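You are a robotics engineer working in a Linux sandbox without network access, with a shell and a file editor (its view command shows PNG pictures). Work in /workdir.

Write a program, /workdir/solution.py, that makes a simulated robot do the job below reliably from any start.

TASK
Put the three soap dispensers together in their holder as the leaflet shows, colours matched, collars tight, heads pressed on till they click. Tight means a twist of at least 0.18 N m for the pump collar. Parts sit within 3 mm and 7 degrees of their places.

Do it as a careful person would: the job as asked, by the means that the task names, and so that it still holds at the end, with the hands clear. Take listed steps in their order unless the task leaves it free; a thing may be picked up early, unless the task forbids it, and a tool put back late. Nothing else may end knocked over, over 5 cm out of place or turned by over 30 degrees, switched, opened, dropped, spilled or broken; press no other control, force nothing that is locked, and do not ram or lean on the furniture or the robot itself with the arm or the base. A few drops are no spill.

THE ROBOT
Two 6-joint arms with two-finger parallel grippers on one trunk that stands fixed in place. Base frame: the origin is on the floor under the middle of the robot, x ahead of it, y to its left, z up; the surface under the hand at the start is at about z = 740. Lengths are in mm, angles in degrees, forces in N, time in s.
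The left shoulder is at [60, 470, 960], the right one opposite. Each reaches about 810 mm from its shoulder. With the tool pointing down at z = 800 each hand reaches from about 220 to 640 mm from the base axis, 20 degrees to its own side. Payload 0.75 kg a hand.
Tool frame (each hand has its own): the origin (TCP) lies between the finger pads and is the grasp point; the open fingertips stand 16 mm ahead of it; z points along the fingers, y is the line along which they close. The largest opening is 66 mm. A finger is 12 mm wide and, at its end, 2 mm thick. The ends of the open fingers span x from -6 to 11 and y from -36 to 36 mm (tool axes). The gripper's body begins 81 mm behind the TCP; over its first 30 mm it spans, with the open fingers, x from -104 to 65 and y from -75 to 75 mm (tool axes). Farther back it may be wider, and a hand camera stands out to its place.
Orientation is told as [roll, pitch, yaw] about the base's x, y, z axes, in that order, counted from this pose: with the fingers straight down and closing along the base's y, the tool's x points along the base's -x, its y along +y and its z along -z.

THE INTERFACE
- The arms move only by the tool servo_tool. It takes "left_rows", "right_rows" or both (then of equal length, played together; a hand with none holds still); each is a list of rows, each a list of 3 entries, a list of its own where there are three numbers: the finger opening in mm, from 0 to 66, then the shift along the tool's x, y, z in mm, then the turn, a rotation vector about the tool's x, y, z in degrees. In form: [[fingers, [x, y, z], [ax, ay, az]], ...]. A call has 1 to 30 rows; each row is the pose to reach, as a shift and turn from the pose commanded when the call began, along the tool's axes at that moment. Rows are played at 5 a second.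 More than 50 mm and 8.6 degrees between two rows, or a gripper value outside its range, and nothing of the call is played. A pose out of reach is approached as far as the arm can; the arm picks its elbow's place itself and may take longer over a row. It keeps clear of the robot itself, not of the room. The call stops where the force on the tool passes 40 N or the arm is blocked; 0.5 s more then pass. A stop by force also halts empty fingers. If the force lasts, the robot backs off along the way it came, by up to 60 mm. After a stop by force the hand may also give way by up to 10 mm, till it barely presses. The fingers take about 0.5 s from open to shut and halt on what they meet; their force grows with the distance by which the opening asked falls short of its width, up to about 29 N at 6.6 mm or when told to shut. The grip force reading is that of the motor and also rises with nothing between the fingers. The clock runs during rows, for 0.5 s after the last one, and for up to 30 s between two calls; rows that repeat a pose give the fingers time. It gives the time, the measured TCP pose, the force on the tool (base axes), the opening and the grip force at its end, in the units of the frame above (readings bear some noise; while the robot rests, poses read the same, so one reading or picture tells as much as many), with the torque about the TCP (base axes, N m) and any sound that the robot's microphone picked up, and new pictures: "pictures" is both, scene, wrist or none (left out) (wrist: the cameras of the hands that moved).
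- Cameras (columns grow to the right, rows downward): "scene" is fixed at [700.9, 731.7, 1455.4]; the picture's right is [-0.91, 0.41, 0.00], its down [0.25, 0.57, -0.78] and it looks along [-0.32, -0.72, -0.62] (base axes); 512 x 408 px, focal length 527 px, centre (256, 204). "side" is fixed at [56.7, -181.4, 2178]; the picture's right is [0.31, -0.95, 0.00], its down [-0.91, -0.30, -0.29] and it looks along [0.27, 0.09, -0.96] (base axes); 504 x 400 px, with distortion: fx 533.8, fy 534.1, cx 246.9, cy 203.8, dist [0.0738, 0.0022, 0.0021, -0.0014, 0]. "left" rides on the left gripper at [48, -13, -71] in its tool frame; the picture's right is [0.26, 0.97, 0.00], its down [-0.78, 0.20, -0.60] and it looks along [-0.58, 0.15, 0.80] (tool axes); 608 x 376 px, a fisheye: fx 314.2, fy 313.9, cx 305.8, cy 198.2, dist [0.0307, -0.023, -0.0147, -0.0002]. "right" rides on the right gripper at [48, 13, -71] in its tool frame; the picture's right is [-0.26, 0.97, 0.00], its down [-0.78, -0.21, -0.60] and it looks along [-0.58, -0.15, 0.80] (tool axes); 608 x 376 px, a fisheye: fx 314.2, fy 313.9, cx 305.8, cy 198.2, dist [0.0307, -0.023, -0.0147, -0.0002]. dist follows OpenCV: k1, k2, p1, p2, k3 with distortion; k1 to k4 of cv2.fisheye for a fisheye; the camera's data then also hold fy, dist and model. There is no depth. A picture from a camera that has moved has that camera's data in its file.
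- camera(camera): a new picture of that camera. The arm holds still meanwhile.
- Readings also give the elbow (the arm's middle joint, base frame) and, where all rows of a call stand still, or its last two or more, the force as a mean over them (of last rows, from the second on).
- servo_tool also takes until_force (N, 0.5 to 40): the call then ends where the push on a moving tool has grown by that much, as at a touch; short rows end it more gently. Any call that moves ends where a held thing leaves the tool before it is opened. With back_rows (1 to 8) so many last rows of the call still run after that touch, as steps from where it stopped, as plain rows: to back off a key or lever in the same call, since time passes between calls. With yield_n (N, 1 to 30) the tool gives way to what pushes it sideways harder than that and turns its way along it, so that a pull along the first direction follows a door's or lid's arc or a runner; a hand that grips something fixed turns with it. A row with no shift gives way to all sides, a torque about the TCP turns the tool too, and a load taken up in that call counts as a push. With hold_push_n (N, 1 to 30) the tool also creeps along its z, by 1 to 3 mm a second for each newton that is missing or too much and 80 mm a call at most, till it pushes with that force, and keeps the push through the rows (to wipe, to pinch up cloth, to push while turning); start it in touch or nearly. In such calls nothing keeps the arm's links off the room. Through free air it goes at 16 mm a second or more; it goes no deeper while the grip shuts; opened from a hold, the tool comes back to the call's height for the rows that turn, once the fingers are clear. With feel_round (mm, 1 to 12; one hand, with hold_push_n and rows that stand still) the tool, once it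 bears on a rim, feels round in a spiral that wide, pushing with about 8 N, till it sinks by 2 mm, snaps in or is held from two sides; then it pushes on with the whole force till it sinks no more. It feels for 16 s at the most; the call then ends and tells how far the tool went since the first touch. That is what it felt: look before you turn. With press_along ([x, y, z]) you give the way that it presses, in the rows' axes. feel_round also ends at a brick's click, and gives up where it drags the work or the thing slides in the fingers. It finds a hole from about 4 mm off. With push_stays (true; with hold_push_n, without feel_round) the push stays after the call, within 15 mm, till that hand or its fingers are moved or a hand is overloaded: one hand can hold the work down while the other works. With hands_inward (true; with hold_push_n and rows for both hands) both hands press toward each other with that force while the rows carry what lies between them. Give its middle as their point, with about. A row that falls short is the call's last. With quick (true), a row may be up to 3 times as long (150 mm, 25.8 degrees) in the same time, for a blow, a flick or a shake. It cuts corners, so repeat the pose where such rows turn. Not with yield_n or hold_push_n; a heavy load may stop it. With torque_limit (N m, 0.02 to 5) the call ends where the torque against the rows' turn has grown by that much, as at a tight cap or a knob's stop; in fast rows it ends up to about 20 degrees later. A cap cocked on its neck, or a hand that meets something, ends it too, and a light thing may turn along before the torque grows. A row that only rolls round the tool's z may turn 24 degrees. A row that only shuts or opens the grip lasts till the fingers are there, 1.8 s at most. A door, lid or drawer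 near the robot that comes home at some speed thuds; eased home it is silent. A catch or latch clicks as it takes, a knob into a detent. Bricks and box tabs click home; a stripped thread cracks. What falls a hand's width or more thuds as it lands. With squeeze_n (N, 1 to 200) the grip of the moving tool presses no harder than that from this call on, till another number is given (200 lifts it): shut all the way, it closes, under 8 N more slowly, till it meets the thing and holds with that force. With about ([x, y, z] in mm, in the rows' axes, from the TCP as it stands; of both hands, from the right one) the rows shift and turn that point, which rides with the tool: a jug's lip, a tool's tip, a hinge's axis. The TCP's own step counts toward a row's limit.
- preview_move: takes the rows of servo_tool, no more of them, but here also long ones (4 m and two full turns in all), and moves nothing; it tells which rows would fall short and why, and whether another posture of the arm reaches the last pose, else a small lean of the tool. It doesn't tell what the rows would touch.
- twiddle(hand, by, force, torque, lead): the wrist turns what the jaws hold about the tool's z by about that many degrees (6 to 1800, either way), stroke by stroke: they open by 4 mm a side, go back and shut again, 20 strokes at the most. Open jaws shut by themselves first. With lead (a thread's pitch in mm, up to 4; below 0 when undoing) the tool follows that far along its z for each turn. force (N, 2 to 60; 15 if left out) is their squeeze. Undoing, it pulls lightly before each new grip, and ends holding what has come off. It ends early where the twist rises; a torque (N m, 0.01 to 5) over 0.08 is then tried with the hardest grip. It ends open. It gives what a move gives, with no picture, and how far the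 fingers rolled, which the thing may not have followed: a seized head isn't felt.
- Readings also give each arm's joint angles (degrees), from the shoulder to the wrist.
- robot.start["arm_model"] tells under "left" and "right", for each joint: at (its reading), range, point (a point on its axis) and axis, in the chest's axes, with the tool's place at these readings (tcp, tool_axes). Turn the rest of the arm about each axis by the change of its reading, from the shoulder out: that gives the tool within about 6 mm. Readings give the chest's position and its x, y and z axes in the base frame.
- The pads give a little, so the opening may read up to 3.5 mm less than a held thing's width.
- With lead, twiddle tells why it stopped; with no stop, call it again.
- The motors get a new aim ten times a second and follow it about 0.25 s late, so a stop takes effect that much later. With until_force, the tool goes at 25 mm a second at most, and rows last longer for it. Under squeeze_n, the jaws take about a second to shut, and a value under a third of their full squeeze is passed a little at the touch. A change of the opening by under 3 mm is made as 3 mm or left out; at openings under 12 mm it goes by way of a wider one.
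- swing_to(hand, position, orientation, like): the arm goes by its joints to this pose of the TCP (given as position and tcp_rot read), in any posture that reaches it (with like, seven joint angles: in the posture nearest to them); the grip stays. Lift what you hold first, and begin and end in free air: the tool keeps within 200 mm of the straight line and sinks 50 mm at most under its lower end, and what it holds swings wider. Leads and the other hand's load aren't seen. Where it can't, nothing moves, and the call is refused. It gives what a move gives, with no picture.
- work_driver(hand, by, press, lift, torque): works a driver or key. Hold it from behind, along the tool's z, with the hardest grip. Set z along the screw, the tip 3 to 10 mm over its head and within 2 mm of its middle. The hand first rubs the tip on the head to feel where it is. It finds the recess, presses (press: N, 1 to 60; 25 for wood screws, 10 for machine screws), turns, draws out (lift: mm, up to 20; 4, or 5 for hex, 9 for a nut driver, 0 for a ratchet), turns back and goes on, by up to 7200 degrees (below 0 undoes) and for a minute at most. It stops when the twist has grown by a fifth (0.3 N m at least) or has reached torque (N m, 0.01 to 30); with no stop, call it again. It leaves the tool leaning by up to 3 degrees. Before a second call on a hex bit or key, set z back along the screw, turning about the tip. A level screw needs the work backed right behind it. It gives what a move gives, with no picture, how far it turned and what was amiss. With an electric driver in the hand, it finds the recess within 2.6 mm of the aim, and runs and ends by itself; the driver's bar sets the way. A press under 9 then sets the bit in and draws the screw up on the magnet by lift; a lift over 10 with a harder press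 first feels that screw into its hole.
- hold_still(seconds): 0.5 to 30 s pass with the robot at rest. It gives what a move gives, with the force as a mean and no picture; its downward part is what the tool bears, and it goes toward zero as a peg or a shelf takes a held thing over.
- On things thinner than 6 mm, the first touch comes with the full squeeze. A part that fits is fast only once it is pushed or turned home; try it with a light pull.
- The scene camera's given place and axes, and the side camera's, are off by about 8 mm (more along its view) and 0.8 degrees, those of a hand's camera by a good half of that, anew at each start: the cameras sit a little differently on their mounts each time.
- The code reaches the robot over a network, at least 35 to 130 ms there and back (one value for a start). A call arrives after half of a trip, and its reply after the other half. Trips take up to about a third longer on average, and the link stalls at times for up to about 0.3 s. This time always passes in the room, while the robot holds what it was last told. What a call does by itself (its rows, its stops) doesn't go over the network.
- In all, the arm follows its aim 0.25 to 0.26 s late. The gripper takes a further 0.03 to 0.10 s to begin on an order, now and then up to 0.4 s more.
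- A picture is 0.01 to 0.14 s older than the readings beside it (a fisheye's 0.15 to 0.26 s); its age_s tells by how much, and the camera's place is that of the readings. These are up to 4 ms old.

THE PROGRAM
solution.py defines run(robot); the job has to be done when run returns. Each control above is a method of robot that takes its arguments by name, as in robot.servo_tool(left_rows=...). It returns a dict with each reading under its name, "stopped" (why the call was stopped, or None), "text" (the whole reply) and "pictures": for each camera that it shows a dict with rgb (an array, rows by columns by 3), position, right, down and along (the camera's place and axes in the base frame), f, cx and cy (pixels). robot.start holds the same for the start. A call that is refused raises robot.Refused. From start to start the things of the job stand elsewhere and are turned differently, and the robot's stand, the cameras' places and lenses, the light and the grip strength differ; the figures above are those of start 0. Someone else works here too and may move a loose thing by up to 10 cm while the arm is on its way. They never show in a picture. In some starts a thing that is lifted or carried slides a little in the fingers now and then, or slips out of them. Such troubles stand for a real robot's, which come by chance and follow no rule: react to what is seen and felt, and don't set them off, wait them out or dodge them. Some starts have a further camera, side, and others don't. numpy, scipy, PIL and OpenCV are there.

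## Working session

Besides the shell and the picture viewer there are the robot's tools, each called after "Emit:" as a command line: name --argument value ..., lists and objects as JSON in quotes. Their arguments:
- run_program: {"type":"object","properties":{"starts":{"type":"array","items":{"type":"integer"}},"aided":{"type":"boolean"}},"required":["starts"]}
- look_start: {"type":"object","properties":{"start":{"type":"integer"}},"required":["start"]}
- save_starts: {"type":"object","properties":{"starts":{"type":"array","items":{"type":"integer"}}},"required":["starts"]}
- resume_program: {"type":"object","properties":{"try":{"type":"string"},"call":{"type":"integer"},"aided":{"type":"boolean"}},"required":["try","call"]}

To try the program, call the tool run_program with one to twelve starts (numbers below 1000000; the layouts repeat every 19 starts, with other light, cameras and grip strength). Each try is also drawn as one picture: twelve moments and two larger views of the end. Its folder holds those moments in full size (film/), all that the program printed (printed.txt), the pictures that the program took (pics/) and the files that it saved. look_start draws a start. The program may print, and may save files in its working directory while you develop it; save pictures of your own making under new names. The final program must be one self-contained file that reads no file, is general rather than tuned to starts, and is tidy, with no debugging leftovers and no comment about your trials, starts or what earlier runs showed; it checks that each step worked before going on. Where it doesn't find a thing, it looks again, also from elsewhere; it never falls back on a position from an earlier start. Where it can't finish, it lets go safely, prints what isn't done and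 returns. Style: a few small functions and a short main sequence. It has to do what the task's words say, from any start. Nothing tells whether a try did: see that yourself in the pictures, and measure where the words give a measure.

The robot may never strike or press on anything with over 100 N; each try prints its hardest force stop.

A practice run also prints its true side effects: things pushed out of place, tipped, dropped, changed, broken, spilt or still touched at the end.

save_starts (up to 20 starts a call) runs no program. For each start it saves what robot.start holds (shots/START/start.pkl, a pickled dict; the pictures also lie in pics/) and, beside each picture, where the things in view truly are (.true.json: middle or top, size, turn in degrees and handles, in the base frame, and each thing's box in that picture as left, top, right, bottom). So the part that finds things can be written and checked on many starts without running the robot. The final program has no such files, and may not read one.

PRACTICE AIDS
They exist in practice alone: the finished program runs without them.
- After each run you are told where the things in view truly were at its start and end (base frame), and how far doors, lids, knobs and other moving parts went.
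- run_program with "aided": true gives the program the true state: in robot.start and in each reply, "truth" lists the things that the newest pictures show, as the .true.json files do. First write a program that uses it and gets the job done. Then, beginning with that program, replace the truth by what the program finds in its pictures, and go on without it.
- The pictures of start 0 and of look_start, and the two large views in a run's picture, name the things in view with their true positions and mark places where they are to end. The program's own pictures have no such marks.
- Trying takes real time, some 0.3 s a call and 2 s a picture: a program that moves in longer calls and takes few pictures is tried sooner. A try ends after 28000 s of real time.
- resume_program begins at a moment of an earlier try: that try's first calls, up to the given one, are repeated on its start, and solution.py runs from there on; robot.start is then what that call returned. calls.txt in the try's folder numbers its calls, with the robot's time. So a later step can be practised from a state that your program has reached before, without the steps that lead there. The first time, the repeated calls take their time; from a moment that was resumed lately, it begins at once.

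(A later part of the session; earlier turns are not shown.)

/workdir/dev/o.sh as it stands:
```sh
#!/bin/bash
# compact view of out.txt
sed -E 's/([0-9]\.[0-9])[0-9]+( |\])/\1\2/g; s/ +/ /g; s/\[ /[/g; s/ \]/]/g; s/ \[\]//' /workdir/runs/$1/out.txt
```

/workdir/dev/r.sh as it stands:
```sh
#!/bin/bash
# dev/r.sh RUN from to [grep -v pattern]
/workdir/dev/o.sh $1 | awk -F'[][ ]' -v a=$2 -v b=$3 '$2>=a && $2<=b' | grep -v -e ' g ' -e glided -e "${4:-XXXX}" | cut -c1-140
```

Emit:
run_program --starts '[51,38,54,43,34,20,49,50,52,37,42,22]' --aided true

```text
start 51: the program ran to its end; ended at 2395 s after 1482 calls; force stops 0; side effects: none; picture: runs/025_start51/film.png
truly, at the start (base frame, mm): cream holder middle [356.0, -34.0, 757.0], turned 99.0 degrees; orange bottle middle [516.0, -15.0, 785.0], turned 120.0 degrees; pump insert middle [435.0, -257.0, 803.0], turned 82.0 degrees; orange name plate middle [392.0, 175.0, 761.0], turned -92.0 degrees; green bottle middle [561.0, 295.0, 785.0], turned 128.0 degrees; pump insert middle [428.0, -302.0, 803.0], turned 82.0 degrees; green name plate middle [398.0, 307.0, 761.0], turned -92.0 degrees; blue bottle middle [497.0, 125.0, 785.0], turned 49.0 degrees; pump insert middle [422.0, -346.0, 803.0], turned 82.0 degrees; blue name plate middle [395.0, 241.0, 761.0], turned -92.0 degrees; pump collar middle [603.0, -81.0, 748.0], turned -118.0 degrees; orange pump head middle [590.0, -436.0, 749.0], turned -8.0 degrees; pump collar middle [336.0, -409.0, 748.0], turned -173.0 degrees; green pump head middle [542.0, -376.0, 749.0], turned 65.0 degrees; pump collar middle [586.0, -241.0, 748.0], turned -110.0 degrees; blue pump head middle [522.0, -115.0, 749.0], turned 74.0 degrees
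truly, at the end (base frame, mm): cream holder middle [377.0, -39.0, 757.0], turned -78.0 degrees; orange bottle middle [373.0, 42.0, 795.0], turned -168.0 degrees; pump insert middle [391.0, -36.0, 821.0], turned 109.0 degrees; orange name plate middle [324.0, 31.0, 767.0], turned -78.0 degrees; green bottle middle [391.0, -36.0, 795.0], turned 102.0 degrees; pump insert middle [406.0, -115.0, 821.0], turned 75.0 degrees; green name plate middle [340.0, -47.0, 767.0], turned 101.0 degrees; blue bottle middle [406.0, -115.0, 795.0], turned 11.0 degrees; pump insert middle [373.0, 42.0, 821.0], turned 147.0 degrees; blue name plate middle [356.0, -124.0, 767.0], turned 102.0 degrees; pump collar middle [406.0, -115.0, 837.0], turned -147.0 degrees; orange pump head middle [362.0, 39.0, 872.0], turned -78.0 degrees; pump collar middle [373.0, 42.0, 837.0], turned 174.0 degrees; green pump head middle [380.0, -38.0, 872.0], turned -79.0 degrees; pump collar middle [391.0, -36.0, 837.0], turned -91.0 degrees; blue pump head middle [396.0, -117.0, 871.0], turned -80.0 degrees
Trouble: the bottle (green) is not where it should be.
Trouble: the name plate (blue) does not get into its seat.
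Not done: nothing

start 38: the program ran to its end; ended at 1741 s after 1098 calls; force stops 0; side effects: none; picture: runs/025_start38/film.png
truly, at the start (base frame, mm): cream holder middle [421.0, -76.0, 757.0], turned -88.0 degrees; orange bottle middle [386.0, 387.0, 785.0], turned -75.0 degrees; pump insert middle [461.0, -263.0, 803.0], turned 88.0 degrees; orange name plate middle [356.0, 175.0, 761.0], turned -75.0 degrees; green bottle middle [435.0, 238.0, 785.0], turned -67.0 degrees; pump insert middle [460.0, -308.0, 803.0], turned 88.0 degrees; green name plate middle [321.0, 303.0, 761.0], turned -75.0 degrees; blue bottle middle [565.0, -64.0, 785.0], turned 1.0 degrees; pump insert middle [459.0, -353.0, 803.0], turned 88.0 degrees; blue name plate middle [338.0, 239.0, 761.0], turned -75.0 degrees; pump collar middle [311.0, -64.0, 748.0], turned -111.0 degrees; orange pump head middle [298.0, -193.0, 749.0], turned 143.0 degrees; pump collar middle [658.0, -377.0, 748.0], turned 178.0 degrees; green pump head middle [307.0, 66.0, 749.0], turned 112.0 degrees; pump collar middle [595.0, -268.0, 748.0], turned -99.0 degrees; blue pump head middle [309.0, -311.0, 749.0], turned -146.0 degrees
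truly, at the end (base frame, mm): cream holder middle [372.0, -35.0, 757.0], turned -81.0 degrees; orange bottle middle [374.0, 45.0, 795.0], turned -171.0 degrees; orange name plate middle [322.0, 38.0, 767.0], turned -82.0 degrees; green bottle middle [386.0, -34.0, 795.0], turned -81.0 degrees; pump insert middle [374.0, 45.0, 821.0], turned 123.0 degrees; green name plate middle [334.0, -41.0, 767.0], turned 99.0 degrees; blue bottle middle [399.0, -113.0, 795.0], turned 9.0 degrees; pump insert middle [399.0, -112.0, 821.0], turned 144.0 degrees; blue name plate middle [347.0, -120.0, 767.0], turned 99.0 degrees; pump collar middle [374.0, 45.0, 837.0], turned -140.0 degrees; orange pump head middle [364.0, 43.0, 872.0], turned -79.0 degrees; pump collar middle [399.0, -113.0, 837.0], turned -148.0 degrees; green pump head middle [375.0, -35.0, 871.0], turned -81.0 degrees; pump collar middle [386.0, -34.0, 837.0], turned -70.0 degrees; blue pump head middle [388.0, -114.0, 871.0], turned -81.0 degrees; pump stand middle [458.0, -310.0, 781.0], turned -92.0 degrees
Not done: nothing

start 54: the program ran to its end; ended at 1820 s after 1132 calls; force stops 0; side effects: none; picture: runs/025_start54/film.png
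truly, at the start (base frame, mm): cream holder middle [464.0, -107.0, 757.0], turned -15.0 degrees; orange bottle middle [578.0, 92.0, 785.0], turned 118.0 degrees; pump insert middle [490.0, -335.0, 803.0], turned 102.0 degrees; orange name plate middle [412.0, 92.0, 761.0], turned -84.0 degrees; green bottle middle [504.0, 201.0, 785.0], turned -46.0 degrees; pump insert middle [500.0, -379.0, 803.0], turned 102.0 degrees; green name plate middle [398.0, 223.0, 761.0], turned -84.0 degrees; blue bottle middle [479.0, 79.0, 785.0], turned -92.0 degrees; pump insert middle [509.0, -423.0, 803.0], turned 102.0 degrees; blue name plate middle [405.0, 157.0, 761.0], turned -84.0 degrees; pump collar middle [295.0, -248.0, 748.0], turned -178.0 degrees; orange pump head middle [379.0, -334.0, 749.0], turned 84.0 degrees; pump collar middle [293.0, -34.0, 748.0], turned -110.0 degrees; green pump head middle [362.0, -253.0, 749.0], turned -6.0 degrees; pump collar middle [448.0, -579.0, 748.0], turned -48.0 degrees; blue pump head middle [417.0, -248.0, 749.0], turned -88.0 degrees
truly, at the end (base frame, mm): cream holder middle [381.0, -122.0, 757.0], turned 0.0 degrees; orange bottle middle [301.0, -108.0, 795.0], turned 90.0 degrees; pump insert middle [461.0, -109.0, 821.0], turned 135.0 degrees; orange name plate middle [301.0, -160.0, 767.0], turned -1.0 degrees; green bottle middle [382.0, -108.0, 795.0], turned -90.0 degrees; pump insert middle [301.0, -108.0, 821.0], turned 135.0 degrees; green name plate middle [382.0, -160.0, 767.0], turned 180.0 degrees; blue bottle middle [461.0, -109.0, 795.0], turned -90.0 degrees; pump insert middle [382.0, -108.0, 821.0], turned 111.0 degrees; blue name plate middle [462.0, -161.0, 767.0], turned -180.0 degrees; pump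 collar middle [382.0, -108.0, 837.0], turned -177.0 degrees; orange pump head middle [301.0, -119.0, 872.0], turned -1.0 degrees; pump collar middle [301.0, -108.0, 837.0], turned -49.0 degrees; green pump head middle [382.0, -119.0, 872.0], turned 0.0 degrees; pump collar middle [461.0, -109.0, 837.0], turned 11.0 degrees; blue pump head middle [461.0, -120.0, 871.0], turned 0.0 degrees
Trouble: the left arm stopped: stopped in row 5 (left hand): the held thing left the tool; the commanded pose is now the measured one.
Not done: nothing

start 43: the program ran to its end; ended at 1863 s after 1222 calls; force stops 0; side effects: none; picture: runs/025_start43/film.png
truly, at the start (base frame, mm): cream holder middle [412.0, -72.0, 757.0], turned -1.0 degrees; orange bottle middle [611.0, -19.0, 785.0], turned -88.0 degrees; pump insert middle [590.0, -294.0, 803.0], turned 106.0 degrees; orange name plate middle [401.0, 149.0, 761.0], turned -109.0 degrees; green bottle middle [586.0, 275.0, 785.0], turned 37.0 degrees; pump insert middle [602.0, -337.0, 803.0], turned 106.0 degrees; green name plate middle [445.0, 274.0, 761.0], turned -109.0 degrees; blue bottle middle [511.0, 47.0, 785.0], turned -111.0 degrees; pump insert middle [615.0, -380.0, 803.0], turned 106.0 degrees; blue name plate middle [423.0, 211.0, 761.0], turned -109.0 degrees; pump collar middle [454.0, -398.0, 748.0], turned -100.0 degrees; orange pump head middle [323.0, -248.0, 749.0], turned 136.0 degrees; pump collar middle [380.0, 47.0, 748.0], turned -48.0 degrees; green pump head middle [557.0, -203.0, 749.0], turned -46.0 degrees; pump collar middle [455.0, -200.0, 748.0], turned 5.0 degrees; blue pump head middle [403.0, -298.0, 749.0], turned -154.0 degrees
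truly, at the end (base frame, mm): cream holder middle [371.0, -58.0, 757.0], turned -78.0 degrees; orange bottle middle [367.0, 22.0, 795.0], turned 12.0 degrees; pump insert middle [402.0, -133.0, 821.0], turned 139.0 degrees; orange name plate middle [316.0, 12.0, 767.0], turned -78.0 degrees; green bottle middle [385.0, -55.0, 795.0], turned 12.0 degrees; pump insert middle [385.0, -55.0, 821.0], turned 146.0 degrees; green name plate middle [334.0, -67.0, 767.0], turned -78.0 degrees; blue bottle middle [402.0, -132.0, 795.0], turned -78.0 degrees; pump insert middle [367.0, 23.0, 821.0], turned 150.0 degrees; blue name plate middle [350.0, -144.0, 767.0], turned -77.0 degrees; pump collar middle [402.0, -132.0, 837.0], turned -78.0 degrees; orange pump head middle [357.0, 20.0, 872.0], turned -77.0 degrees; pump collar middle [385.0, -55.0, 837.0], turned 20.0 degrees; green pump head middle [374.0, -57.0, 871.0], turned -78.0 degrees; pump collar middle [367.0, 22.0, 837.0], turned 25.0 degrees; blue pump head middle [391.0, -135.0, 871.0], turned -78.0 degrees
Not done: nothing

start 34: the program ran to its end; ended at 2001 s after 1269 calls; force stops 0; side effects: none; picture: runs/025_start34/film.png
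truly, at the start (base frame, mm): cream holder middle [433.0, 74.0, 757.0], turned 174.0 degrees; orange bottle middle [516.0, 388.0, 785.0], turned -10.0 degrees; pump insert middle [505.0, -181.0, 803.0], turned 73.0 degrees; orange name plate middle [385.0, 192.0, 761.0], turned -89.0 degrees; green bottle middle [573.0, 230.0, 785.0], turned 79.0 degrees; pump insert middle [492.0, -224.0, 803.0], turned 73.0 degrees; green name plate middle [383.0, 324.0, 761.0], turned -89.0 degrees; blue bottle middle [330.0, -41.0, 785.0], turned 14.0 degrees; pump insert middle [478.0, -267.0, 803.0], turned 73.0 degrees; blue name plate middle [384.0, 258.0, 761.0], turned -89.0 degrees; pump collar middle [621.0, 51.0, 748.0], turned 3.0 degrees; orange pump head middle [375.0, -210.0, 749.0], turned -136.0 degrees; pump collar middle [393.0, -112.0, 748.0], turned -119.0 degrees; green pump head middle [411.0, -31.0, 749.0], turned -112.0 degrees; pump collar middle [616.0, -68.0, 748.0], turned -62.0 degrees; blue pump head middle [626.0, -293.0, 749.0], turned -46.0 degrees
truly, at the end (base frame, mm): cream holder middle [368.0, -38.0, 757.0], turned -77.0 degrees; orange bottle middle [364.0, 43.0, 795.0], turned -78.0 degrees; pump insert middle [364.0, 43.0, 821.0], turned 98.0 degrees; orange name plate middle [313.0, 32.0, 767.0], turned -77.0 degrees; green bottle middle [382.0, -34.0, 795.0], turned 13.0 degrees; pump insert middle [382.0, -34.0, 821.0], turned 101.0 degrees; green name plate middle [331.0, -47.0, 767.0], turned 103.0 degrees; blue bottle middle [399.0, -113.0, 795.0], turned -77.0 degrees; pump insert middle [399.0, -112.0, 821.0], turned 87.0 degrees; blue name plate middle [349.0, -124.0, 767.0], turned -77.0 degrees; pump collar middle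 [382.0, -34.0, 837.0], turned 13.0 degrees; orange pump head middle [354.0, 41.0, 871.0], turned -77.0 degrees; pump collar middle [364.0, 43.0, 837.0], turned -111.0 degrees; green pump head middle [371.0, -36.0, 872.0], turned -76.0 degrees; pump collar middle [399.0, -113.0, 837.0], turned -54.0 degrees; blue pump head middle [388.0, -115.0, 871.0], turned -77.0 degrees
Trouble: the bottle (blue) is not where it should be.
Not done: nothing

start 20: the program ran to its end; ended at 1702 s after 1096 calls; force stops 0; side effects: none; picture: runs/025_start20/film.png
truly, at the start (base frame, mm): cream holder middle [500.0, -125.0, 757.0], turned 78.0 degrees; orange bottle middle [455.0, 263.0, 785.0], turned -67.0 degrees; pump insert middle [532.0, -309.0, 803.0], turned 94.0 degrees; orange name plate middle [345.0, 127.0, 761.0], turned -94.0 degrees; green bottle middle [459.0, 78.0, 785.0], turned -8.0 degrees; pump insert middle [535.0, -354.0, 803.0], turned 94.0 degrees; green name plate middle [356.0, 258.0, 761.0], turned -94.0 degrees; blue bottle middle [538.0, 231.0, 785.0], turned -82.0 degrees; pump insert middle [538.0, -399.0, 803.0], turned 94.0 degrees; blue name plate middle [350.0, 192.0, 761.0], turned -94.0 degrees; pump collar middle [310.0, -521.0, 748.0], turned -143.0 degrees; orange pump head middle [271.0, -155.0, 749.0], turned -2.0 degrees; pump collar middle [264.0, -322.0, 748.0], turned 180.0 degrees; green pump head middle [342.0, -9.0, 749.0], turned 92.0 degrees; pump collar middle [351.0, -243.0, 748.0], turned -83.0 degrees; blue pump head middle [280.0, -224.0, 749.0], turned 97.0 degrees
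truly, at the end (base frame, mm): cream holder middle [386.0, -103.0, 757.0], turned 178.0 degrees; orange bottle middle [466.0, -119.0, 795.0], turned -92.0 degrees; pump insert middle [306.0, -115.0, 821.0], turned 138.0 degrees; orange name plate middle [468.0, -68.0, 767.0], turned -2.0 degrees; green bottle middle [386.0, -116.0, 795.0], turned -92.0 degrees; pump insert middle [466.0, -119.0, 821.0], turned 120.0 degrees; green name plate middle [387.0, -65.0, 767.0], turned -2.0 degrees; blue bottle middle [306.0, -114.0, 795.0], turned 178.0 degrees; pump insert middle [386.0, -116.0, 821.0], turned 116.0 degrees; blue name plate middle [308.0, -63.0, 767.0], turned 179.0 degrees; pump collar middle [466.0, -119.0, 837.0], turned -90.0 degrees; orange pump head middle [466.0, -108.0, 872.0], turned 178.0 degrees; pump collar middle [306.0, -114.0, 837.0], turned -157.0 degrees; green pump head middle [387.0, -105.0, 872.0], turned 179.0 degrees; pump collar middle [386.0, -116.0, 837.0], turned -88.0 degrees; blue pump head middle [306.0, -104.0, 871.0], turned 178.0 degrees
Not done: nothing

start 49: the program ran to its end; ended at 1712 s after 1136 calls; force stops 0; side effects: none; picture: runs/025_start49/film.png
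truly, at the start (base frame, mm): cream holder middle [509.0, 85.0, 757.0], turned -112.0 degrees; orange bottle middle [426.0, 293.0, 785.0], turned -143.0 degrees; pump insert middle [466.0, -143.0, 803.0], turned 106.0 degrees; orange name plate middle [298.0, 131.0, 761.0], turned -99.0 degrees; green bottle middle [506.0, 383.0, 785.0], turned 62.0 degrees; pump insert middle [479.0, -186.0, 803.0], turned 106.0 degrees; green name plate middle [319.0, 261.0, 761.0], turned -99.0 degrees; blue bottle middle [298.0, 455.0, 785.0], turned -12.0 degrees; pump insert middle [491.0, -230.0, 803.0], turned 106.0 degrees; blue name plate middle [308.0, 196.0, 761.0], turned -99.0 degrees; pump collar middle [347.0, -274.0, 748.0], turned -29.0 degrees; orange pump head middle [278.0, -259.0, 749.0], turned -154.0 degrees; pump collar middle [271.0, -161.0, 748.0], turned 21.0 degrees; green pump head middle [369.0, -176.0, 749.0], turned -123.0 degrees; pump collar middle [577.0, -169.0, 748.0], turned 28.0 degrees; blue pump head middle [690.0, -284.0, 749.0], turned 24.0 degrees
truly, at the end (base frame, mm): cream holder middle [367.0, -14.0, 757.0], turned -111.0 degrees; orange bottle middle [409.0, 55.0, 795.0], turned -110.0 degrees; pump insert middle [351.0, -93.0, 821.0], turned 128.0 degrees; orange name plate middle [361.0, 74.0, 767.0], turned -111.0 degrees; green bottle middle [381.0, -19.0, 795.0], turned 69.0 degrees; pump insert middle [409.0, 55.0, 821.0], turned 115.0 degrees; green name plate middle [332.0, -1.0, 767.0], turned 70.0 degrees; blue bottle middle [351.0, -93.0, 795.0], turned 159.0 degrees; pump insert middle [381.0, -19.0, 821.0], turned 137.0 degrees; blue name plate middle [303.0, -75.0, 767.0], turned 70.0 degrees; pump collar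 middle [409.0, 55.0, 837.0], turned 66.0 degrees; orange pump head middle [399.0, 59.0, 872.0], turned -111.0 degrees; pump collar middle [381.0, -19.0, 837.0], turned -5.0 degrees; green pump head middle [371.0, -15.0, 872.0], turned -111.0 degrees; pump collar middle [351.0, -93.0, 837.0], turned 16.0 degrees; blue pump head middle [341.0, -89.0, 871.0], turned -111.0 degrees
Not done: nothing

start 50: the program ran to its end; ended at 1991 s after 1281 calls; force stops 0; side effects: none; picture: runs/025_start50/film.png
truly, at the start (base frame, mm): cream holder middle [489.0, 23.0, 757.0], turned -88.0 degrees; orange bottle middle [532.0, 261.0, 785.0], turned 53.0 degrees; pump insert middle [498.0, -198.0, 803.0], turned 100.0 degrees; orange name plate middle [326.0, 223.0, 761.0], turned -91.0 degrees; green bottle middle [636.0, 433.0, 785.0], turned 145.0 degrees; pump insert middle [506.0, -243.0, 803.0], turned 100.0 degrees; green name plate middle [327.0, 355.0, 761.0], turned -91.0 degrees; blue bottle middle [340.0, 106.0, 785.0], turned 47.0 degrees; pump insert middle [514.0, -287.0, 803.0], turned 100.0 degrees; blue name plate middle [327.0, 289.0, 761.0], turned -91.0 degrees; pump collar middle [407.0, -191.0, 748.0], turned -26.0 degrees; orange pump head middle [416.0, -367.0, 749.0], turned 179.0 degrees; pump collar middle [415.0, -274.0, 748.0], turned 163.0 degrees; green pump head middle [610.0, -76.0, 749.0], turned -34.0 degrees; pump collar middle [523.0, -437.0, 748.0], turned -33.0 degrees; blue pump head middle [744.0, -273.0, 749.0], turned 177.0 degrees
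truly, at the end (base frame, mm): cream holder middle [368.0, -44.0, 757.0], turned -81.0 degrees; orange bottle middle [370.0, 37.0, 795.0], turned 9.0 degrees; pump insert middle [369.0, 37.0, 821.0], turned 130.0 degrees; orange name plate middle [318.0, 29.0, 767.0], turned 99.0 degrees; green bottle middle [382.0, -41.0, 795.0], turned 99.0 degrees; pump insert middle [382.0, -42.0, 821.0], turned 130.0 degrees; green name plate middle [331.0, -50.0, 767.0], turned 99.0 degrees; blue bottle middle [394.0, -120.0, 795.0], turned -172.0 degrees; pump insert middle [394.0, -120.0, 821.0], turned 147.0 degrees; blue name plate middle [342.0, -128.0, 767.0], turned -81.0 degrees; pump collar middle [370.0, 37.0, 837.0], turned -40.0 degrees; orange pump head middle [359.0, 35.0, 872.0], turned -82.0 degrees; pump collar middle [394.0, -120.0, 837.0], turned -179.0 degrees; green pump head middle [371.0, -43.0, 871.0], turned -82.0 degrees; pump collar middle [382.0, -41.0, 837.0], turned 17.0 degrees; blue pump head middle [383.0, -122.0, 872.0], turned -82.0 degrees
Trouble: the collar (orange) is not where it should be.
Not done: nothing

start 52: the program ran to its end; ended at 2008 s after 1298 calls; force stops 0; side effects: none; picture: runs/025_start52/film.png
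truly, at the start (base frame, mm): cream holder middle [482.0, 20.0, 757.0], turned -85.0 degrees; orange bottle middle [614.0, 79.0, 785.0], turned -146.0 degrees; pump insert middle [479.0, -163.0, 803.0], turned 100.0 degrees; orange name plate middle [471.0, 261.0, 761.0], turned -98.0 degrees; green bottle middle [703.0, 360.0, 785.0], turned 110.0 degrees; pump insert middle [486.0, -208.0, 803.0], turned 100.0 degrees; green name plate middle [489.0, 392.0, 761.0], turned -98.0 degrees; blue bottle middle [617.0, -9.0, 785.0], turned -4.0 degrees; pump insert middle [494.0, -252.0, 803.0], turned 100.0 degrees; blue name plate middle [480.0, 327.0, 761.0], turned -98.0 degrees; pump collar middle [588.0, -276.0, 748.0], turned 46.0 degrees; orange pump head middle [311.0, -363.0, 749.0], turned 4.0 degrees; pump collar middle [384.0, -170.0, 748.0], turned 119.0 degrees; green pump head middle [593.0, -107.0, 749.0], turned -126.0 degrees; pump collar middle [613.0, -344.0, 748.0], turned -63.0 degrees; blue pump head middle [339.0, -26.0, 749.0], turned -124.0 degrees
truly, at the end (base frame, mm): cream holder middle [368.0, -40.0, 757.0], turned -89.0 degrees; orange bottle middle [381.0, 39.0, 795.0], turned -179.0 degrees; pump insert middle [382.0, -40.0, 821.0], turned 118.0 degrees; orange name plate middle [329.0, 39.0, 767.0], turned 91.0 degrees; green bottle middle [382.0, -40.0, 795.0], turned 91.0 degrees; pump insert middle [382.0, 39.0, 821.0], turned 120.0 degrees; green name plate middle [330.0, -41.0, 767.0], turned -89.0 degrees; blue bottle middle [383.0, -121.0, 795.0], turned 1.0 degrees; pump insert middle [383.0, -121.0, 821.0], turned 136.0 degrees; blue name plate middle [331.0, -120.0, 767.0], turned -89.0 degrees; pump collar middle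 [382.0, -40.0, 837.0], turned 50.0 degrees; orange pump head middle [371.0, 39.0, 872.0], turned -89.0 degrees; pump collar middle [381.0, 39.0, 837.0], turned 39.0 degrees; green pump head middle [371.0, -40.0, 871.0], turned -91.0 degrees; pump collar middle [383.0, -121.0, 837.0], turned -38.0 degrees; blue pump head middle [372.0, -121.0, 872.0], turned -89.0 degrees
Not done: nothing

start 37: the program ran to its end; ended at 2721 s after 1649 calls; force stops 0; side effects: none; picture: runs/025_start37/film.png
truly, at the start (base frame, mm): cream holder middle [498.0, -95.0, 757.0], turned 122.0 degrees; orange bottle middle [594.0, 357.0, 785.0], turned -21.0 degrees; pump insert middle [443.0, -293.0, 803.0], turned 109.0 degrees; orange name plate middle [301.0, 81.0, 761.0], turned -98.0 degrees; green bottle middle [398.0, 314.0, 785.0], turned -95.0 degrees; pump insert middle [458.0, -335.0, 803.0], turned 109.0 degrees; green name plate middle [319.0, 212.0, 761.0], turned -98.0 degrees; blue bottle middle [482.0, 235.0, 785.0], turned -115.0 degrees; pump insert middle [473.0, -378.0, 803.0], turned 109.0 degrees; blue name plate middle [310.0, 146.0, 761.0], turned -98.0 degrees; pump collar middle [346.0, -290.0, 748.0], turned 24.0 degrees; orange pump head middle [287.0, -122.0, 749.0], turned 119.0 degrees; pump collar middle [273.0, -433.0, 748.0], turned 133.0 degrees; green pump head middle [294.0, -65.0, 749.0], turned -101.0 degrees; pump collar middle [626.0, -427.0, 748.0], turned -23.0 degrees; blue pump head middle [328.0, -232.0, 749.0], turned 80.0 degrees
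truly, at the end (base frame, mm): cream holder middle [378.0, -64.0, 757.0], turned 170.0 degrees; orange bottle middle [454.0, -92.0, 795.0], turned 170.0 degrees; pump insert middle [375.0, -78.0, 821.0], turned -133.0 degrees; orange name plate middle [463.0, -41.0, 767.0], turned 170.0 degrees; green bottle middle [375.0, -78.0, 795.0], turned 169.0 degrees; pump insert middle [101.0, -133.0, 56.0], turned 150.0 degrees; green name plate middle [385.0, -27.0, 767.0], turned -11.0 degrees; blue bottle middle [296.0, -63.0, 795.0], turned 170.0 degrees; pump insert middle [454.0, -92.0, 821.0], turned 141.0 degrees; blue name plate middle [307.0, -12.0, 767.0], turned -10.0 degrees; pump collar middle [454.0, -92.0, 837.0], turned 18.0 degrees; orange pump head middle [456.0, -81.0, 871.0], turned 169.0 degrees; pump collar middle [296.0, -63.0, 837.0], turned -179.0 degrees; green pump head middle [377.0, -67.0, 871.0], turned 170.0 degrees; pump collar middle [375.0, -78.0, 837.0], turned -16.0 degrees; blue pump head middle [293.0, -61.0, 855.0], turned 170.0 degrees
Trouble: the collar (orange) is not where it should be.
Trouble: the collar (green) is not where it should be.
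Trouble: the pump head (blue) is not where it should be.
Trouble: the pump head (blue) is not where it should be.
Trouble: the pump head (blue) is not where it should be.
Trouble: the pump head (blue) is not where it should be.
Trouble: the pump head (blue) is not where it should be.
Trouble: the pump head (blue) is not where it should be.
Not done: pump head (blue)

start 42: the program ran to its end; ended at 3499 s after 2261 calls; force stops 0; side effects: none; picture: runs/025_start42/film.png
truly, at the start (base frame, mm): cream holder middle [472.0, 11.0, 757.0], turned -93.0 degrees; orange bottle middle [598.0, 33.0, 785.0], turned 133.0 degrees; pump insert middle [519.0, -185.0, 803.0], turned 67.0 degrees; orange name plate middle [384.0, 209.0, 761.0], turned -92.0 degrees; green bottle middle [545.0, 274.0, 785.0], turned 38.0 degrees; pump insert middle [501.0, -226.0, 803.0], turned 67.0 degrees; green name plate middle [389.0, 341.0, 761.0], turned -92.0 degrees; blue bottle middle [305.0, 309.0, 785.0], turned 154.0 degrees; pump insert middle [484.0, -268.0, 803.0], turned 67.0 degrees; blue name plate middle [386.0, 275.0, 761.0], turned -92.0 degrees; pump collar middle [383.0, -300.0, 748.0], turned -171.0 degrees; orange pump head middle [630.0, -234.0, 749.0], turned -111.0 degrees; pump collar middle [622.0, -60.0, 748.0], turned 61.0 degrees; green pump head middle [590.0, -410.0, 749.0], turned -24.0 degrees; pump collar middle [324.0, 14.0, 748.0], turned -155.0 degrees; blue pump head middle [375.0, -179.0, 749.0], turned 54.0 degrees
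truly, at the end (base frame, mm): cream holder middle [377.0, -40.0, 757.0], turned -78.0 degrees; orange bottle middle [374.0, 41.0, 795.0], turned 101.0 degrees; pump insert middle [373.0, 42.0, 821.0], turned 82.0 degrees; orange name plate middle [324.0, 30.0, 767.0], turned -78.0 degrees; green bottle middle [391.0, -36.0, 795.0], turned 12.0 degrees; pump insert middle [391.0, -36.0, 821.0], turned 105.0 degrees; green name plate middle [364.0, 118.0, 757.0], turned -135.0 degrees; blue bottle middle [408.0, -115.0, 795.0], turned -78.0 degrees; pump insert middle [408.0, -115.0, 821.0], turned 91.0 degrees; blue name plate middle [357.0, -126.0, 767.0], turned -78.0 degrees; pump collar middle [374.0, 41.0, 837.0], turned -162.0 degrees; orange pump head middle [363.0, 39.0, 871.0], turned -79.0 degrees; pump collar middle [408.0, -115.0, 837.0], turned -170.0 degrees; green pump head middle [380.0, -39.0, 872.0], turned -78.0 degrees; pump collar middle [391.0, -36.0, 837.0], turned -157.0 degrees; blue pump head middle [397.0, -117.0, 872.0], turned -80.0 degrees
Trouble: the pump head (blue) is not where it should be.
Trouble: the name plate (green) does not get into its seat.
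Trouble: the name plate (green) does not get into its seat.
Trouble: the name plate (green) does not get into its seat.
Trouble: the name plate (green) does not get into its seat.
Trouble: the name plate (green) does not get into its seat.
Trouble: the name plate (green) does not get into its seat.
Not done: name plate (green)

start 22: the program ran to its end; ended at 1966 s after 1175 calls; force stops 0; side effects: none; picture: runs/025_start22/film.png
truly, at the start (base frame, mm): cream holder middle [502.0, -61.0, 757.0], turned -172.0 degrees; orange bottle middle [322.0, 231.0, 785.0], turned 115.0 degrees; pump insert middle [520.0, -256.0, 803.0], turned 78.0 degrees; orange name plate middle [408.0, 203.0, 761.0], turned -102.0 degrees; green bottle middle [598.0, 110.0, 785.0], turned 30.0 degrees; pump insert middle [511.0, -300.0, 803.0], turned 78.0 degrees; green name plate middle [435.0, 332.0, 761.0], turned -102.0 degrees; blue bottle middle [572.0, 330.0, 785.0], turned 57.0 degrees; pump insert middle [502.0, -344.0, 803.0], turned 78.0 degrees; blue name plate middle [421.0, 267.0, 761.0], turned -102.0 degrees; pump collar middle [596.0, -166.0, 748.0], turned 175.0 degrees; orange pump head middle [375.0, -369.0, 749.0], turned -153.0 degrees; pump collar middle [328.0, -142.0, 748.0], turned 96.0 degrees; green pump head middle [392.0, -165.0, 749.0], turned -62.0 degrees; pump collar middle [410.0, -244.0, 748.0], turned 47.0 degrees; blue pump head middle [342.0, -234.0, 749.0], turned 111.0 degrees
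truly, at the end (base frame, mm): cream holder middle [384.0, -58.0, 757.0], turned -71.0 degrees; orange bottle middle [371.0, 21.0, 795.0], turned 109.0 degrees; pump insert middle [371.0, 21.0, 821.0], turned 105.0 degrees; orange name plate middle [322.0, 5.0, 767.0], turned -70.0 degrees; green bottle middle [397.0, -54.0, 795.0], turned 19.0 degrees; pump insert middle [397.0, -54.0, 821.0], turned 112.0 degrees; green name plate middle [349.0, -70.0, 767.0], turned -71.0 degrees; blue bottle middle [424.0, -130.0, 795.0], turned -160.0 degrees; pump insert middle [424.0, -130.0, 821.0], turned 109.0 degrees; blue name plate middle [375.0, -146.0, 767.0], turned 109.0 degrees; pump collar middle [424.0, -130.0, 837.0], turned -156.0 degrees; orange pump head middle [361.0, 18.0, 872.0], turned -70.0 degrees; pump collar middle [397.0, -54.0, 837.0], turned 86.0 degrees; green pump head middle [386.0, -57.0, 871.0], turned -71.0 degrees; pump collar middle [371.0, 21.0, 837.0], turned 75.0 degrees; blue pump head middle [414.0, -134.0, 871.0], turned -71.0 degrees
Trouble: the collar (green) is not where it should be.
Not done: nothing
```

```bash
cd /workdir && ls runs/025_start37 | head -50 | tr '\n' ' '; dev/o.sh 025_start37 | grep -E "INSTALL|TROUBLE|TRUE|slide|ASIDE|MISSING" | cut -c1-150 | head -60
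```

```text
calls.txt film film.png log.pkl log00517.pkl log01169.pkl log01510.pkl out.txt pics printed.txt snap1008.pkl snap1093.pkl snap1176.pkl snap1263.pkl snap1346.pkl snap135.pkl snap1431.pkl snap1513.pkl snap1567.pkl snap1606.pkl snap178.pkl snap258.pkl snap330.pkl snap381.pkl snap428.pkl snap474.pkl snap516.pkl snap590.pkl snap707.pkl snap780.pkl snap889.pkl snap934.pkl solution.py [41 102] MISSING
[41 102] slide [491.6 -96.4 740. 0. 0. 121.8] [370. -60. 740. 0. 0. 170.] ['pump head (orange)', 'pump head (green)'] [-0. -40.]
[41 102] ASIDE pump head (orange) [280. -160. 740. 0. 0. 120.]
[66 147] ASIDE pump head (green) [380. 80. 740. -0. -0. -105.]
[135 258] INSTALL bottle (orange)
[178 328] TRUE orange bottle [-79.7 14.4 55.] [750.0, 840.0] 0.0 0
[178 328] INSTALL bottle (green)
[258 427] TRUE green bottle [-0.3 13.1 55.] [750.0, 840.0] 0.0 0
[258 427] INSTALL bottle (blue)
[330 519] TRUE blue bottle [79.9 13.1 55.] [750.0, 840.0] 0.0 0
[330 519] INSTALL pump insert (orange)
[381 587] TRUE pump insert [-79.9 15.4 81.] [770.0, 872.0] -31.0 0
[381 587] INSTALL pump insert (green)
[428 643] TRUE pump insert [-0.5 14.1 81.] [770.0, 872.0] -42.0 0
[428 643] INSTALL pump insert (blue)
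[474 700] TRUE pump insert [-0.5 14.1 81.] [770.0, 872.0] -42.0 0
[474 700] INSTALL collar (orange)
[476 706] TROUBLE the collar (orange) is not where it should be 
[516 802] MISSING
[516 802] INSTALL collar (green)
[550 852] TRUE pump collar [-2.3 12.8 109.] [836.0, 862.0] -147.0 14
[550 852] TROUBLE the collar (green) is not where it should be 
[590 948] MISSING
[590 948] INSTALL collar (blue)
[629 999] TRUE pump collar [80.9 13.3 106.] [837.0, 854.0] 11.0 0
[707 1120] TRUE pump collar [79.9 13.1 97.] [828.0, 845.0] 12.0 0
[707 1120] INSTALL collar (green)
[780 1254] TRUE pump collar [-0.3 13.1 97.] [828.0, 845.0] 173.0 0
[780 1254] INSTALL collar (orange)
[816 1305] TRUE pump collar [-79.7 14.4 106.] [837.0, 854.0] -148.0 0
[889 1422] TRUE pump collar [-78.7 14.6 97.] [828.0, 845.0] -152.0 0
[889 1422] INSTALL pump head (orange)
[932 1480] TRUE orange pump head [-79.8 3.2 131.] [862.0, 881.0] -1.0 0
[934 1487] INSTALL pump head (green)
[934 1487] ASIDE pump head (green) [320. -160. 740. 0. 0. -30.]
[1006 1596] TRUE green pump head [0.5 3.1 131.] [862.0, 881.0] 0.0 0
[1008 1602] INSTALL pump head (blue)
[1053 1663] TRUE blue pump head [83.4 10.6 115.] [845.0, 864.0] 1.0 0
[1053 1663] TROUBLE the pump head (blue) is not where it should be 
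[1093 1757] MISSING
[1093 1757] INSTALL pump head (blue)
[1136 1815] TRUE blue pump head [84.4 10.8 115.] [845.0, 864.0] 1.0 0
[1136 1815] TROUBLE the pump head (blue) is not where it should be 
[1176 1910] MISSING
[1176 1910] INSTALL pump head (blue)
[1222 1970] TRUE blue pump head [82.3 11.5 115.] [845.0, 864.0] -1.0 0
[1222 1970] TROUBLE the pump head (blue) is not where it should be 
[1263 2067] MISSING
[1263 2067] INSTALL pump head (blue)
[1306 2125] TRUE blue pump head [83.2 11.6 115.] [845.0, 864.0] 1.0 0
[1306 2125] TROUBLE the pump head (blue) is not where it should be 
[1346 2220] MISSING
[1346 2220] INSTALL pump head (blue)
[1391 2279] TRUE blue pump head [82.3 11.5 115.] [845.0, 864.0] -6.0 0
[1391 2279] TROUBLE the pump head (blue) is not where it should be 
[1431 2373] MISSING
[1431 2373] INSTALL pump head (blue)
[1473 2430] TRUE blue pump head [84.4 10.8 115.] [845.0, 864.0] 0.0 0
[1473 2430] TROUBLE the pump head (blue) is not where it should be 
[1513 2525] MISSING
```

```bash
cd /workdir && dev/o.sh 025_start42 | grep -E "INSTALL|TROUBLE|slide|ASIDE" | cut -c1-150 | sed -n 16,45p;  dev/o.sh 025_start51 | grep -E "INSTALL|TROUBLE|slide|ASIDE" | cut -c1-150 | tail -14
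```

```text
[843 1315] INSTALL pump head (orange)
[901 1415] INSTALL pump head (green)
[947 1484] INSTALL pump head (blue)
[989 1552] INSTALL name plate (orange)
[1030 1609] INSTALL name plate (green)
[1030 1609] ASIDE name plate (green) [380. 140. 740. 0. 0. 45.]
[1058 1649] ASIDE name plate (green) [380. 140. 740. 0. 0. 30.]
[1086 1684] ASIDE name plate (green) [380. 140. 740. 0. 0. 45.]
[1117 1721] ASIDE name plate (green) [380. 140. 740. 0. 0. 45.]
[1148 1759] ASIDE name plate (green) [380. 140. 740. 0. 0. 45.]
[1178 1796] TROUBLE the name plate (green) does not get into its seat 
[1219 1900] INSTALL name plate (blue)
[1219 1900] ASIDE name plate (blue) [320. 140. 740. 0. 0. 120.]
[1293 2002] INSTALL name plate (green)
[1293 2002] ASIDE name plate (green) [360. 120. 740. 0. 0. 45.]
[1324 2048] ASIDE name plate (green) [360. 120. 740. 0. 0. 45.]
[1353 2084] ASIDE name plate (green) [360. 120. 740. 0. 0. 45.]
[1383 2121] ASIDE name plate (green) [360. 120. 740. 0. 0. 45.]
[1413 2158] ASIDE name plate (green) [360. 120. 740. 0. 0. 45.]
[1444 2196] TROUBLE the name plate (green) does not get into its seat 
[1485 2299] INSTALL name plate (green)
[1485 2299] ASIDE name plate (green) [360. 120. 740. 0. 0. 45.]
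[1515 2340] ASIDE name plate (green) [360. 120. 740. 0. 0. 45.]
[1546 2378] ASIDE name plate (green) [360. 120. 740. 0. 0. 45.]
[1578 2417] ASIDE name plate (green) [360. 120. 740. 0. 0. 45.]
[1608 2454] ASIDE name plate (green) [360. 120. 740. 0. 0. 45.]
[1638 2491] TROUBLE the name plate (green) does not get into its seat 
[1679 2594] INSTALL name plate (green)
[1679 2594] ASIDE name plate (green) [360. 120. 740. 0. 0. 45.]
[1708 2634] ASIDE name plate (green) [360. 120. 740. 0. 0. 45.]
[1020 1641] INSTALL pump head (green)
[1061 1714] INSTALL pump head (blue)
[1109 1788] INSTALL name plate (orange)
[1146 1843] INSTALL name plate (green)
[1190 1915] INSTALL name plate (blue)
[1190 1915] ASIDE name plate (blue) [320. 140. 740. 0. 0. -15.]
[1219 1959] ASIDE name plate (blue) [320. 140. 740. 0. 0. -15.]
[1247 1996] ASIDE name plate (blue) [320. 140. 740. 0. 0. -15.]
[1275 2032] ASIDE name plate (blue) [320. 140. 740. 0. 0. -15.]
[1303 2068] ASIDE name plate (blue) [320. 140. 740. 0. 0. -15.]
[1332 2105] TROUBLE the name plate (blue) does not get into its seat 
[1374 2216] INSTALL name plate (blue)
[1374 2216] ASIDE name plate (blue) [320. 140. 740. 0. 0. -15.]
[1402 2257] ASIDE name plate (blue) [320. 140. 740. 0. 0. -15.]
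```

```bash
cd /workdir && dev/r.sh 025_start37 428 476; echo; dev/r.sh 025_start42 1030 1120 track; echo; dev/r.sh 025_start51 1190 1250 track
```

```text
[428 643] TRUE pump insert [-0.5 14.1 81.] [770.0, 872.0] -42.0 0
[428 643] track pump insert (green) 0 0 [1.4 -0. 0.1 0. -0. -1.1] 1.0
[428 643] track pump insert (green) 0 0 [1.8 0.1 2.1 0.2 -0.8 -0.2] 1.0
[428 643] recheck pump insert (green) [1.4 -0. 0.1 0. -0. -1.1]
[428 643] INSTALL pump insert (blue)
[430 648] track pump insert (blue) 0 0 [-1.6 0.6 -0.1 -0. -0.1 -0.5] 1.0
[430 648] track pump insert (blue) 0 0 [-0.8 0.4 -0.1 -0.2 -0.6 -0.3] 1.0
[430 648] recheck pump insert (blue) [-1.6 0.6 -0.1 -0. -0.1 -0.5]
[440 659] grasp right 0.1 [0.3 0.3 0.5 0.3 0.4 -0.3] 11.5
[445 670] grip [0.3 0.4 0.3 -2. -0.2 0.] 0.31
[445 670] grip [1.5 -0.1 0. 0.4 -13.5 0.3] 0.64
[445 670] track bottle (blue) 0 0 [2. 2.2 -0.6 0.1 0. 0.9] 0.84
[445 670] track bottle (blue) 0 0 [2.3 4.9 -1.9 2.4 -0.2 0.8] 0.79
[445 670] recheck bottle (blue) [2. 2.2 -0.6 0.1 0. 0.9]
[452 678] rim [-0.8 0.5 63.9]
[470 695] down [2.3 3.7 -2.2] [1.6 1.8 9.5]
[474 700] TRUE pump insert [-0.5 14.1 81.] [770.0, 872.0] -42.0 0
[474 700] track pump insert (blue) 0 0 [-0.7 1.3 -0. 0. -0. -0.6] 0.81
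[474 700] track pump insert (blue) 0 0 [-0.6 1. -0.3 -0.2 -0. -0.6] 0.81
[474 700] recheck pump insert (blue) [-0.7 1.3 -0. 0. -0. -0.6]
[474 700] INSTALL collar (orange)
[476 706] track collar (orange) 0 0 [0. 0. 0. 0. -0. -0.] 0.0
[476 706] track collar (orange) 0 0 [0. 0. 0. 0. -0. -0.] 0.0
[476 706] track collar (orange) 0 -7 [-0. -7. -0. 0. -0. -0.] 0.0
[476 706] track collar (orange) 0 -7 [-0. -7. -0. 0. -0. -0.] 0.0
[476 706] track collar (orange) 0 7 [0. 7. 0. 0. -0. -0.] 0.0
[476 706] track collar (orange) 0 7 [0. 7. 0. 0. -0. -0.] 0.0
[476 706] track collar (orange) -7 0 [-7. 0. -0. 0. -0. -0.] 0.0
[476 706] track collar (orange) -7 0 [-7. 0. -0. 0. -0. -0.] 0.0
[476 706] track collar (orange) -7 -7 [-7. -7. -0. 0. -0. -0.] 0.0
[476 706] track collar (orange) -7 -7 [-7. -7. -0. 0. -0. -0.] 0.0
[476 706] track collar (orange) -7 7 [-7. 7. -0. 0. -0. -0.] 0.0
[476 706] track collar (orange) -7 7 [-7. 7. -0. 0. -0. -0.] 0.0
[476 706] track collar (orange) 7 0 [7. -0. 0. 0. -0. -0.] 0.0
[476 706] track collar (orange) 7 0 [7. -0. 0. 0. -0. -0.] 0.0
[476 706] track collar (orange) 7 -7 [7. -7. 0. 0. -0. -0.] 0.0
[476 706] track collar (orange) 7 -7 [7. -7. 0. 0. -0. -0.] 0.0
[476 706] track collar (orange) 7 7 [7. 7. 0. 0. -0. -0.] 0.0
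[476 706] track collar (orange) 7 7 [7. 7. 0. 0. -0. -0.] 0.0
[476 706] TROUBLE the collar (orange) is not where it should be 

[1030 1609] TRUE orange name plate [-79.7 -38.3 27.] [750.0, 784.0] 0.0 0
[1030 1609] recheck name plate (orange) [-0.8 -1.5 0.4 0. -0. 1.5]
[1030 1609] INSTALL name plate (green)
[1030 1609] ASIDE name plate (green) [380. 140. 740. 0. 0. 45.]
[1032 1616] recheck name plate (green) [0.5 0.2 -0. 0. 0. 0.2]
[1039 1624] grasp left 0.0 [-0.2 0. -0.1 0.3 0.2 -0.6] 42.8
[1042 1631] grip [-0.1 -0. 0.7 -0.1 0.1 0.6] 1.0
[1058 1649] recheck name plate (green) [-0.9 -1.4 0. 0.1 0. 0.1]
[1058 1649] ASIDE name plate (green) [380. 140. 740. 0. 0. 30.]
[1060 1652] recheck name plate (green) [0. -0.1 0.1 0.1 -0. -0.1]
[1068 1662] grasp left 4.8 [-0.2 -0.2 0.3 -0. -0.3 0.4] 42.8
[1071 1667] grip [-0. -0.2 0.4 -0.1 0.6 -0.3] 1.0
[1086 1684] recheck name plate (green) [0.5 -0.5 0.1 0.1 -0. 0.4]
[1086 1684] ASIDE name plate (green) [380. 140. 740. 0. 0. 45.]
[1088 1687] recheck name plate (green) [-0. -0.1 0.1 0.1 0. -0.1]
[1098 1699] grasp left 0.1 [-0.2 -0.2 2.4 -0.3 -0.1 0.3] 42.8
[1101 1704] grip [-0. -0.2 0.3 -0. 0.3 -0.4] 1.0
[1117 1721] recheck name plate (green) [-0.7 -0.8 0.2 0.1 -0. 0.2]
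[1117 1721] ASIDE name plate (green) [380. 140. 740. 0. 0. 45.]
[1119 1725] recheck name plate (green) [0. 0.1 0.1 0.1 0. -0.2]

[1190 1915] TRUE green name plate [0.1 -37.9 27.] [750.0, 784.0] 179.0 0
[1190 1915] recheck name plate (green) [0.5 0.4 -0.1 -0. -0. -0.]
[1190 1915] INSTALL name plate (blue)
[1190 1915] ASIDE name plate (blue) [320. 140. 740. 0. 0. -15.]
[1192 1922] recheck name plate (blue) [2.2 2.6 0.4 0. 0. 0.8]
[1201 1933] grasp left 0.1 [0.8 0.2 0.4 -0.3 0.3 -0.2] 42.7
[1204 1942] grip [0.9 0.5 -0.4 -0. 0.3 -0.1] 0.98
[1219 1959] recheck name plate (blue) [-0.5 -0.2 0.6 0.2 -0. -0.8]
[1219 1959] ASIDE name plate (blue) [320. 140. 740. 0. 0. -15.]
[1221 1963] recheck name plate (blue) [-0.1 0.2 0.4 0.1 -0. 0.]
[1229 1973] grasp left 5.2 [-0.8 1.4 -0.6 -0.6 -0.2 0.] 42.7
[1232 1978] grip [-0.1 0.6 -0.2 0.6 0.6 0.] 1.0
[1247 1996] recheck name plate (blue) [0.3 -0.1 0.6 0.2 0. 0.7]
[1247 1996] ASIDE name plate (blue) [320. 140. 740. 0. 0. -15.]
[1249 1999] recheck name plate (blue) [0.2 0.3 0.4 0.1 0. -0.1]
```

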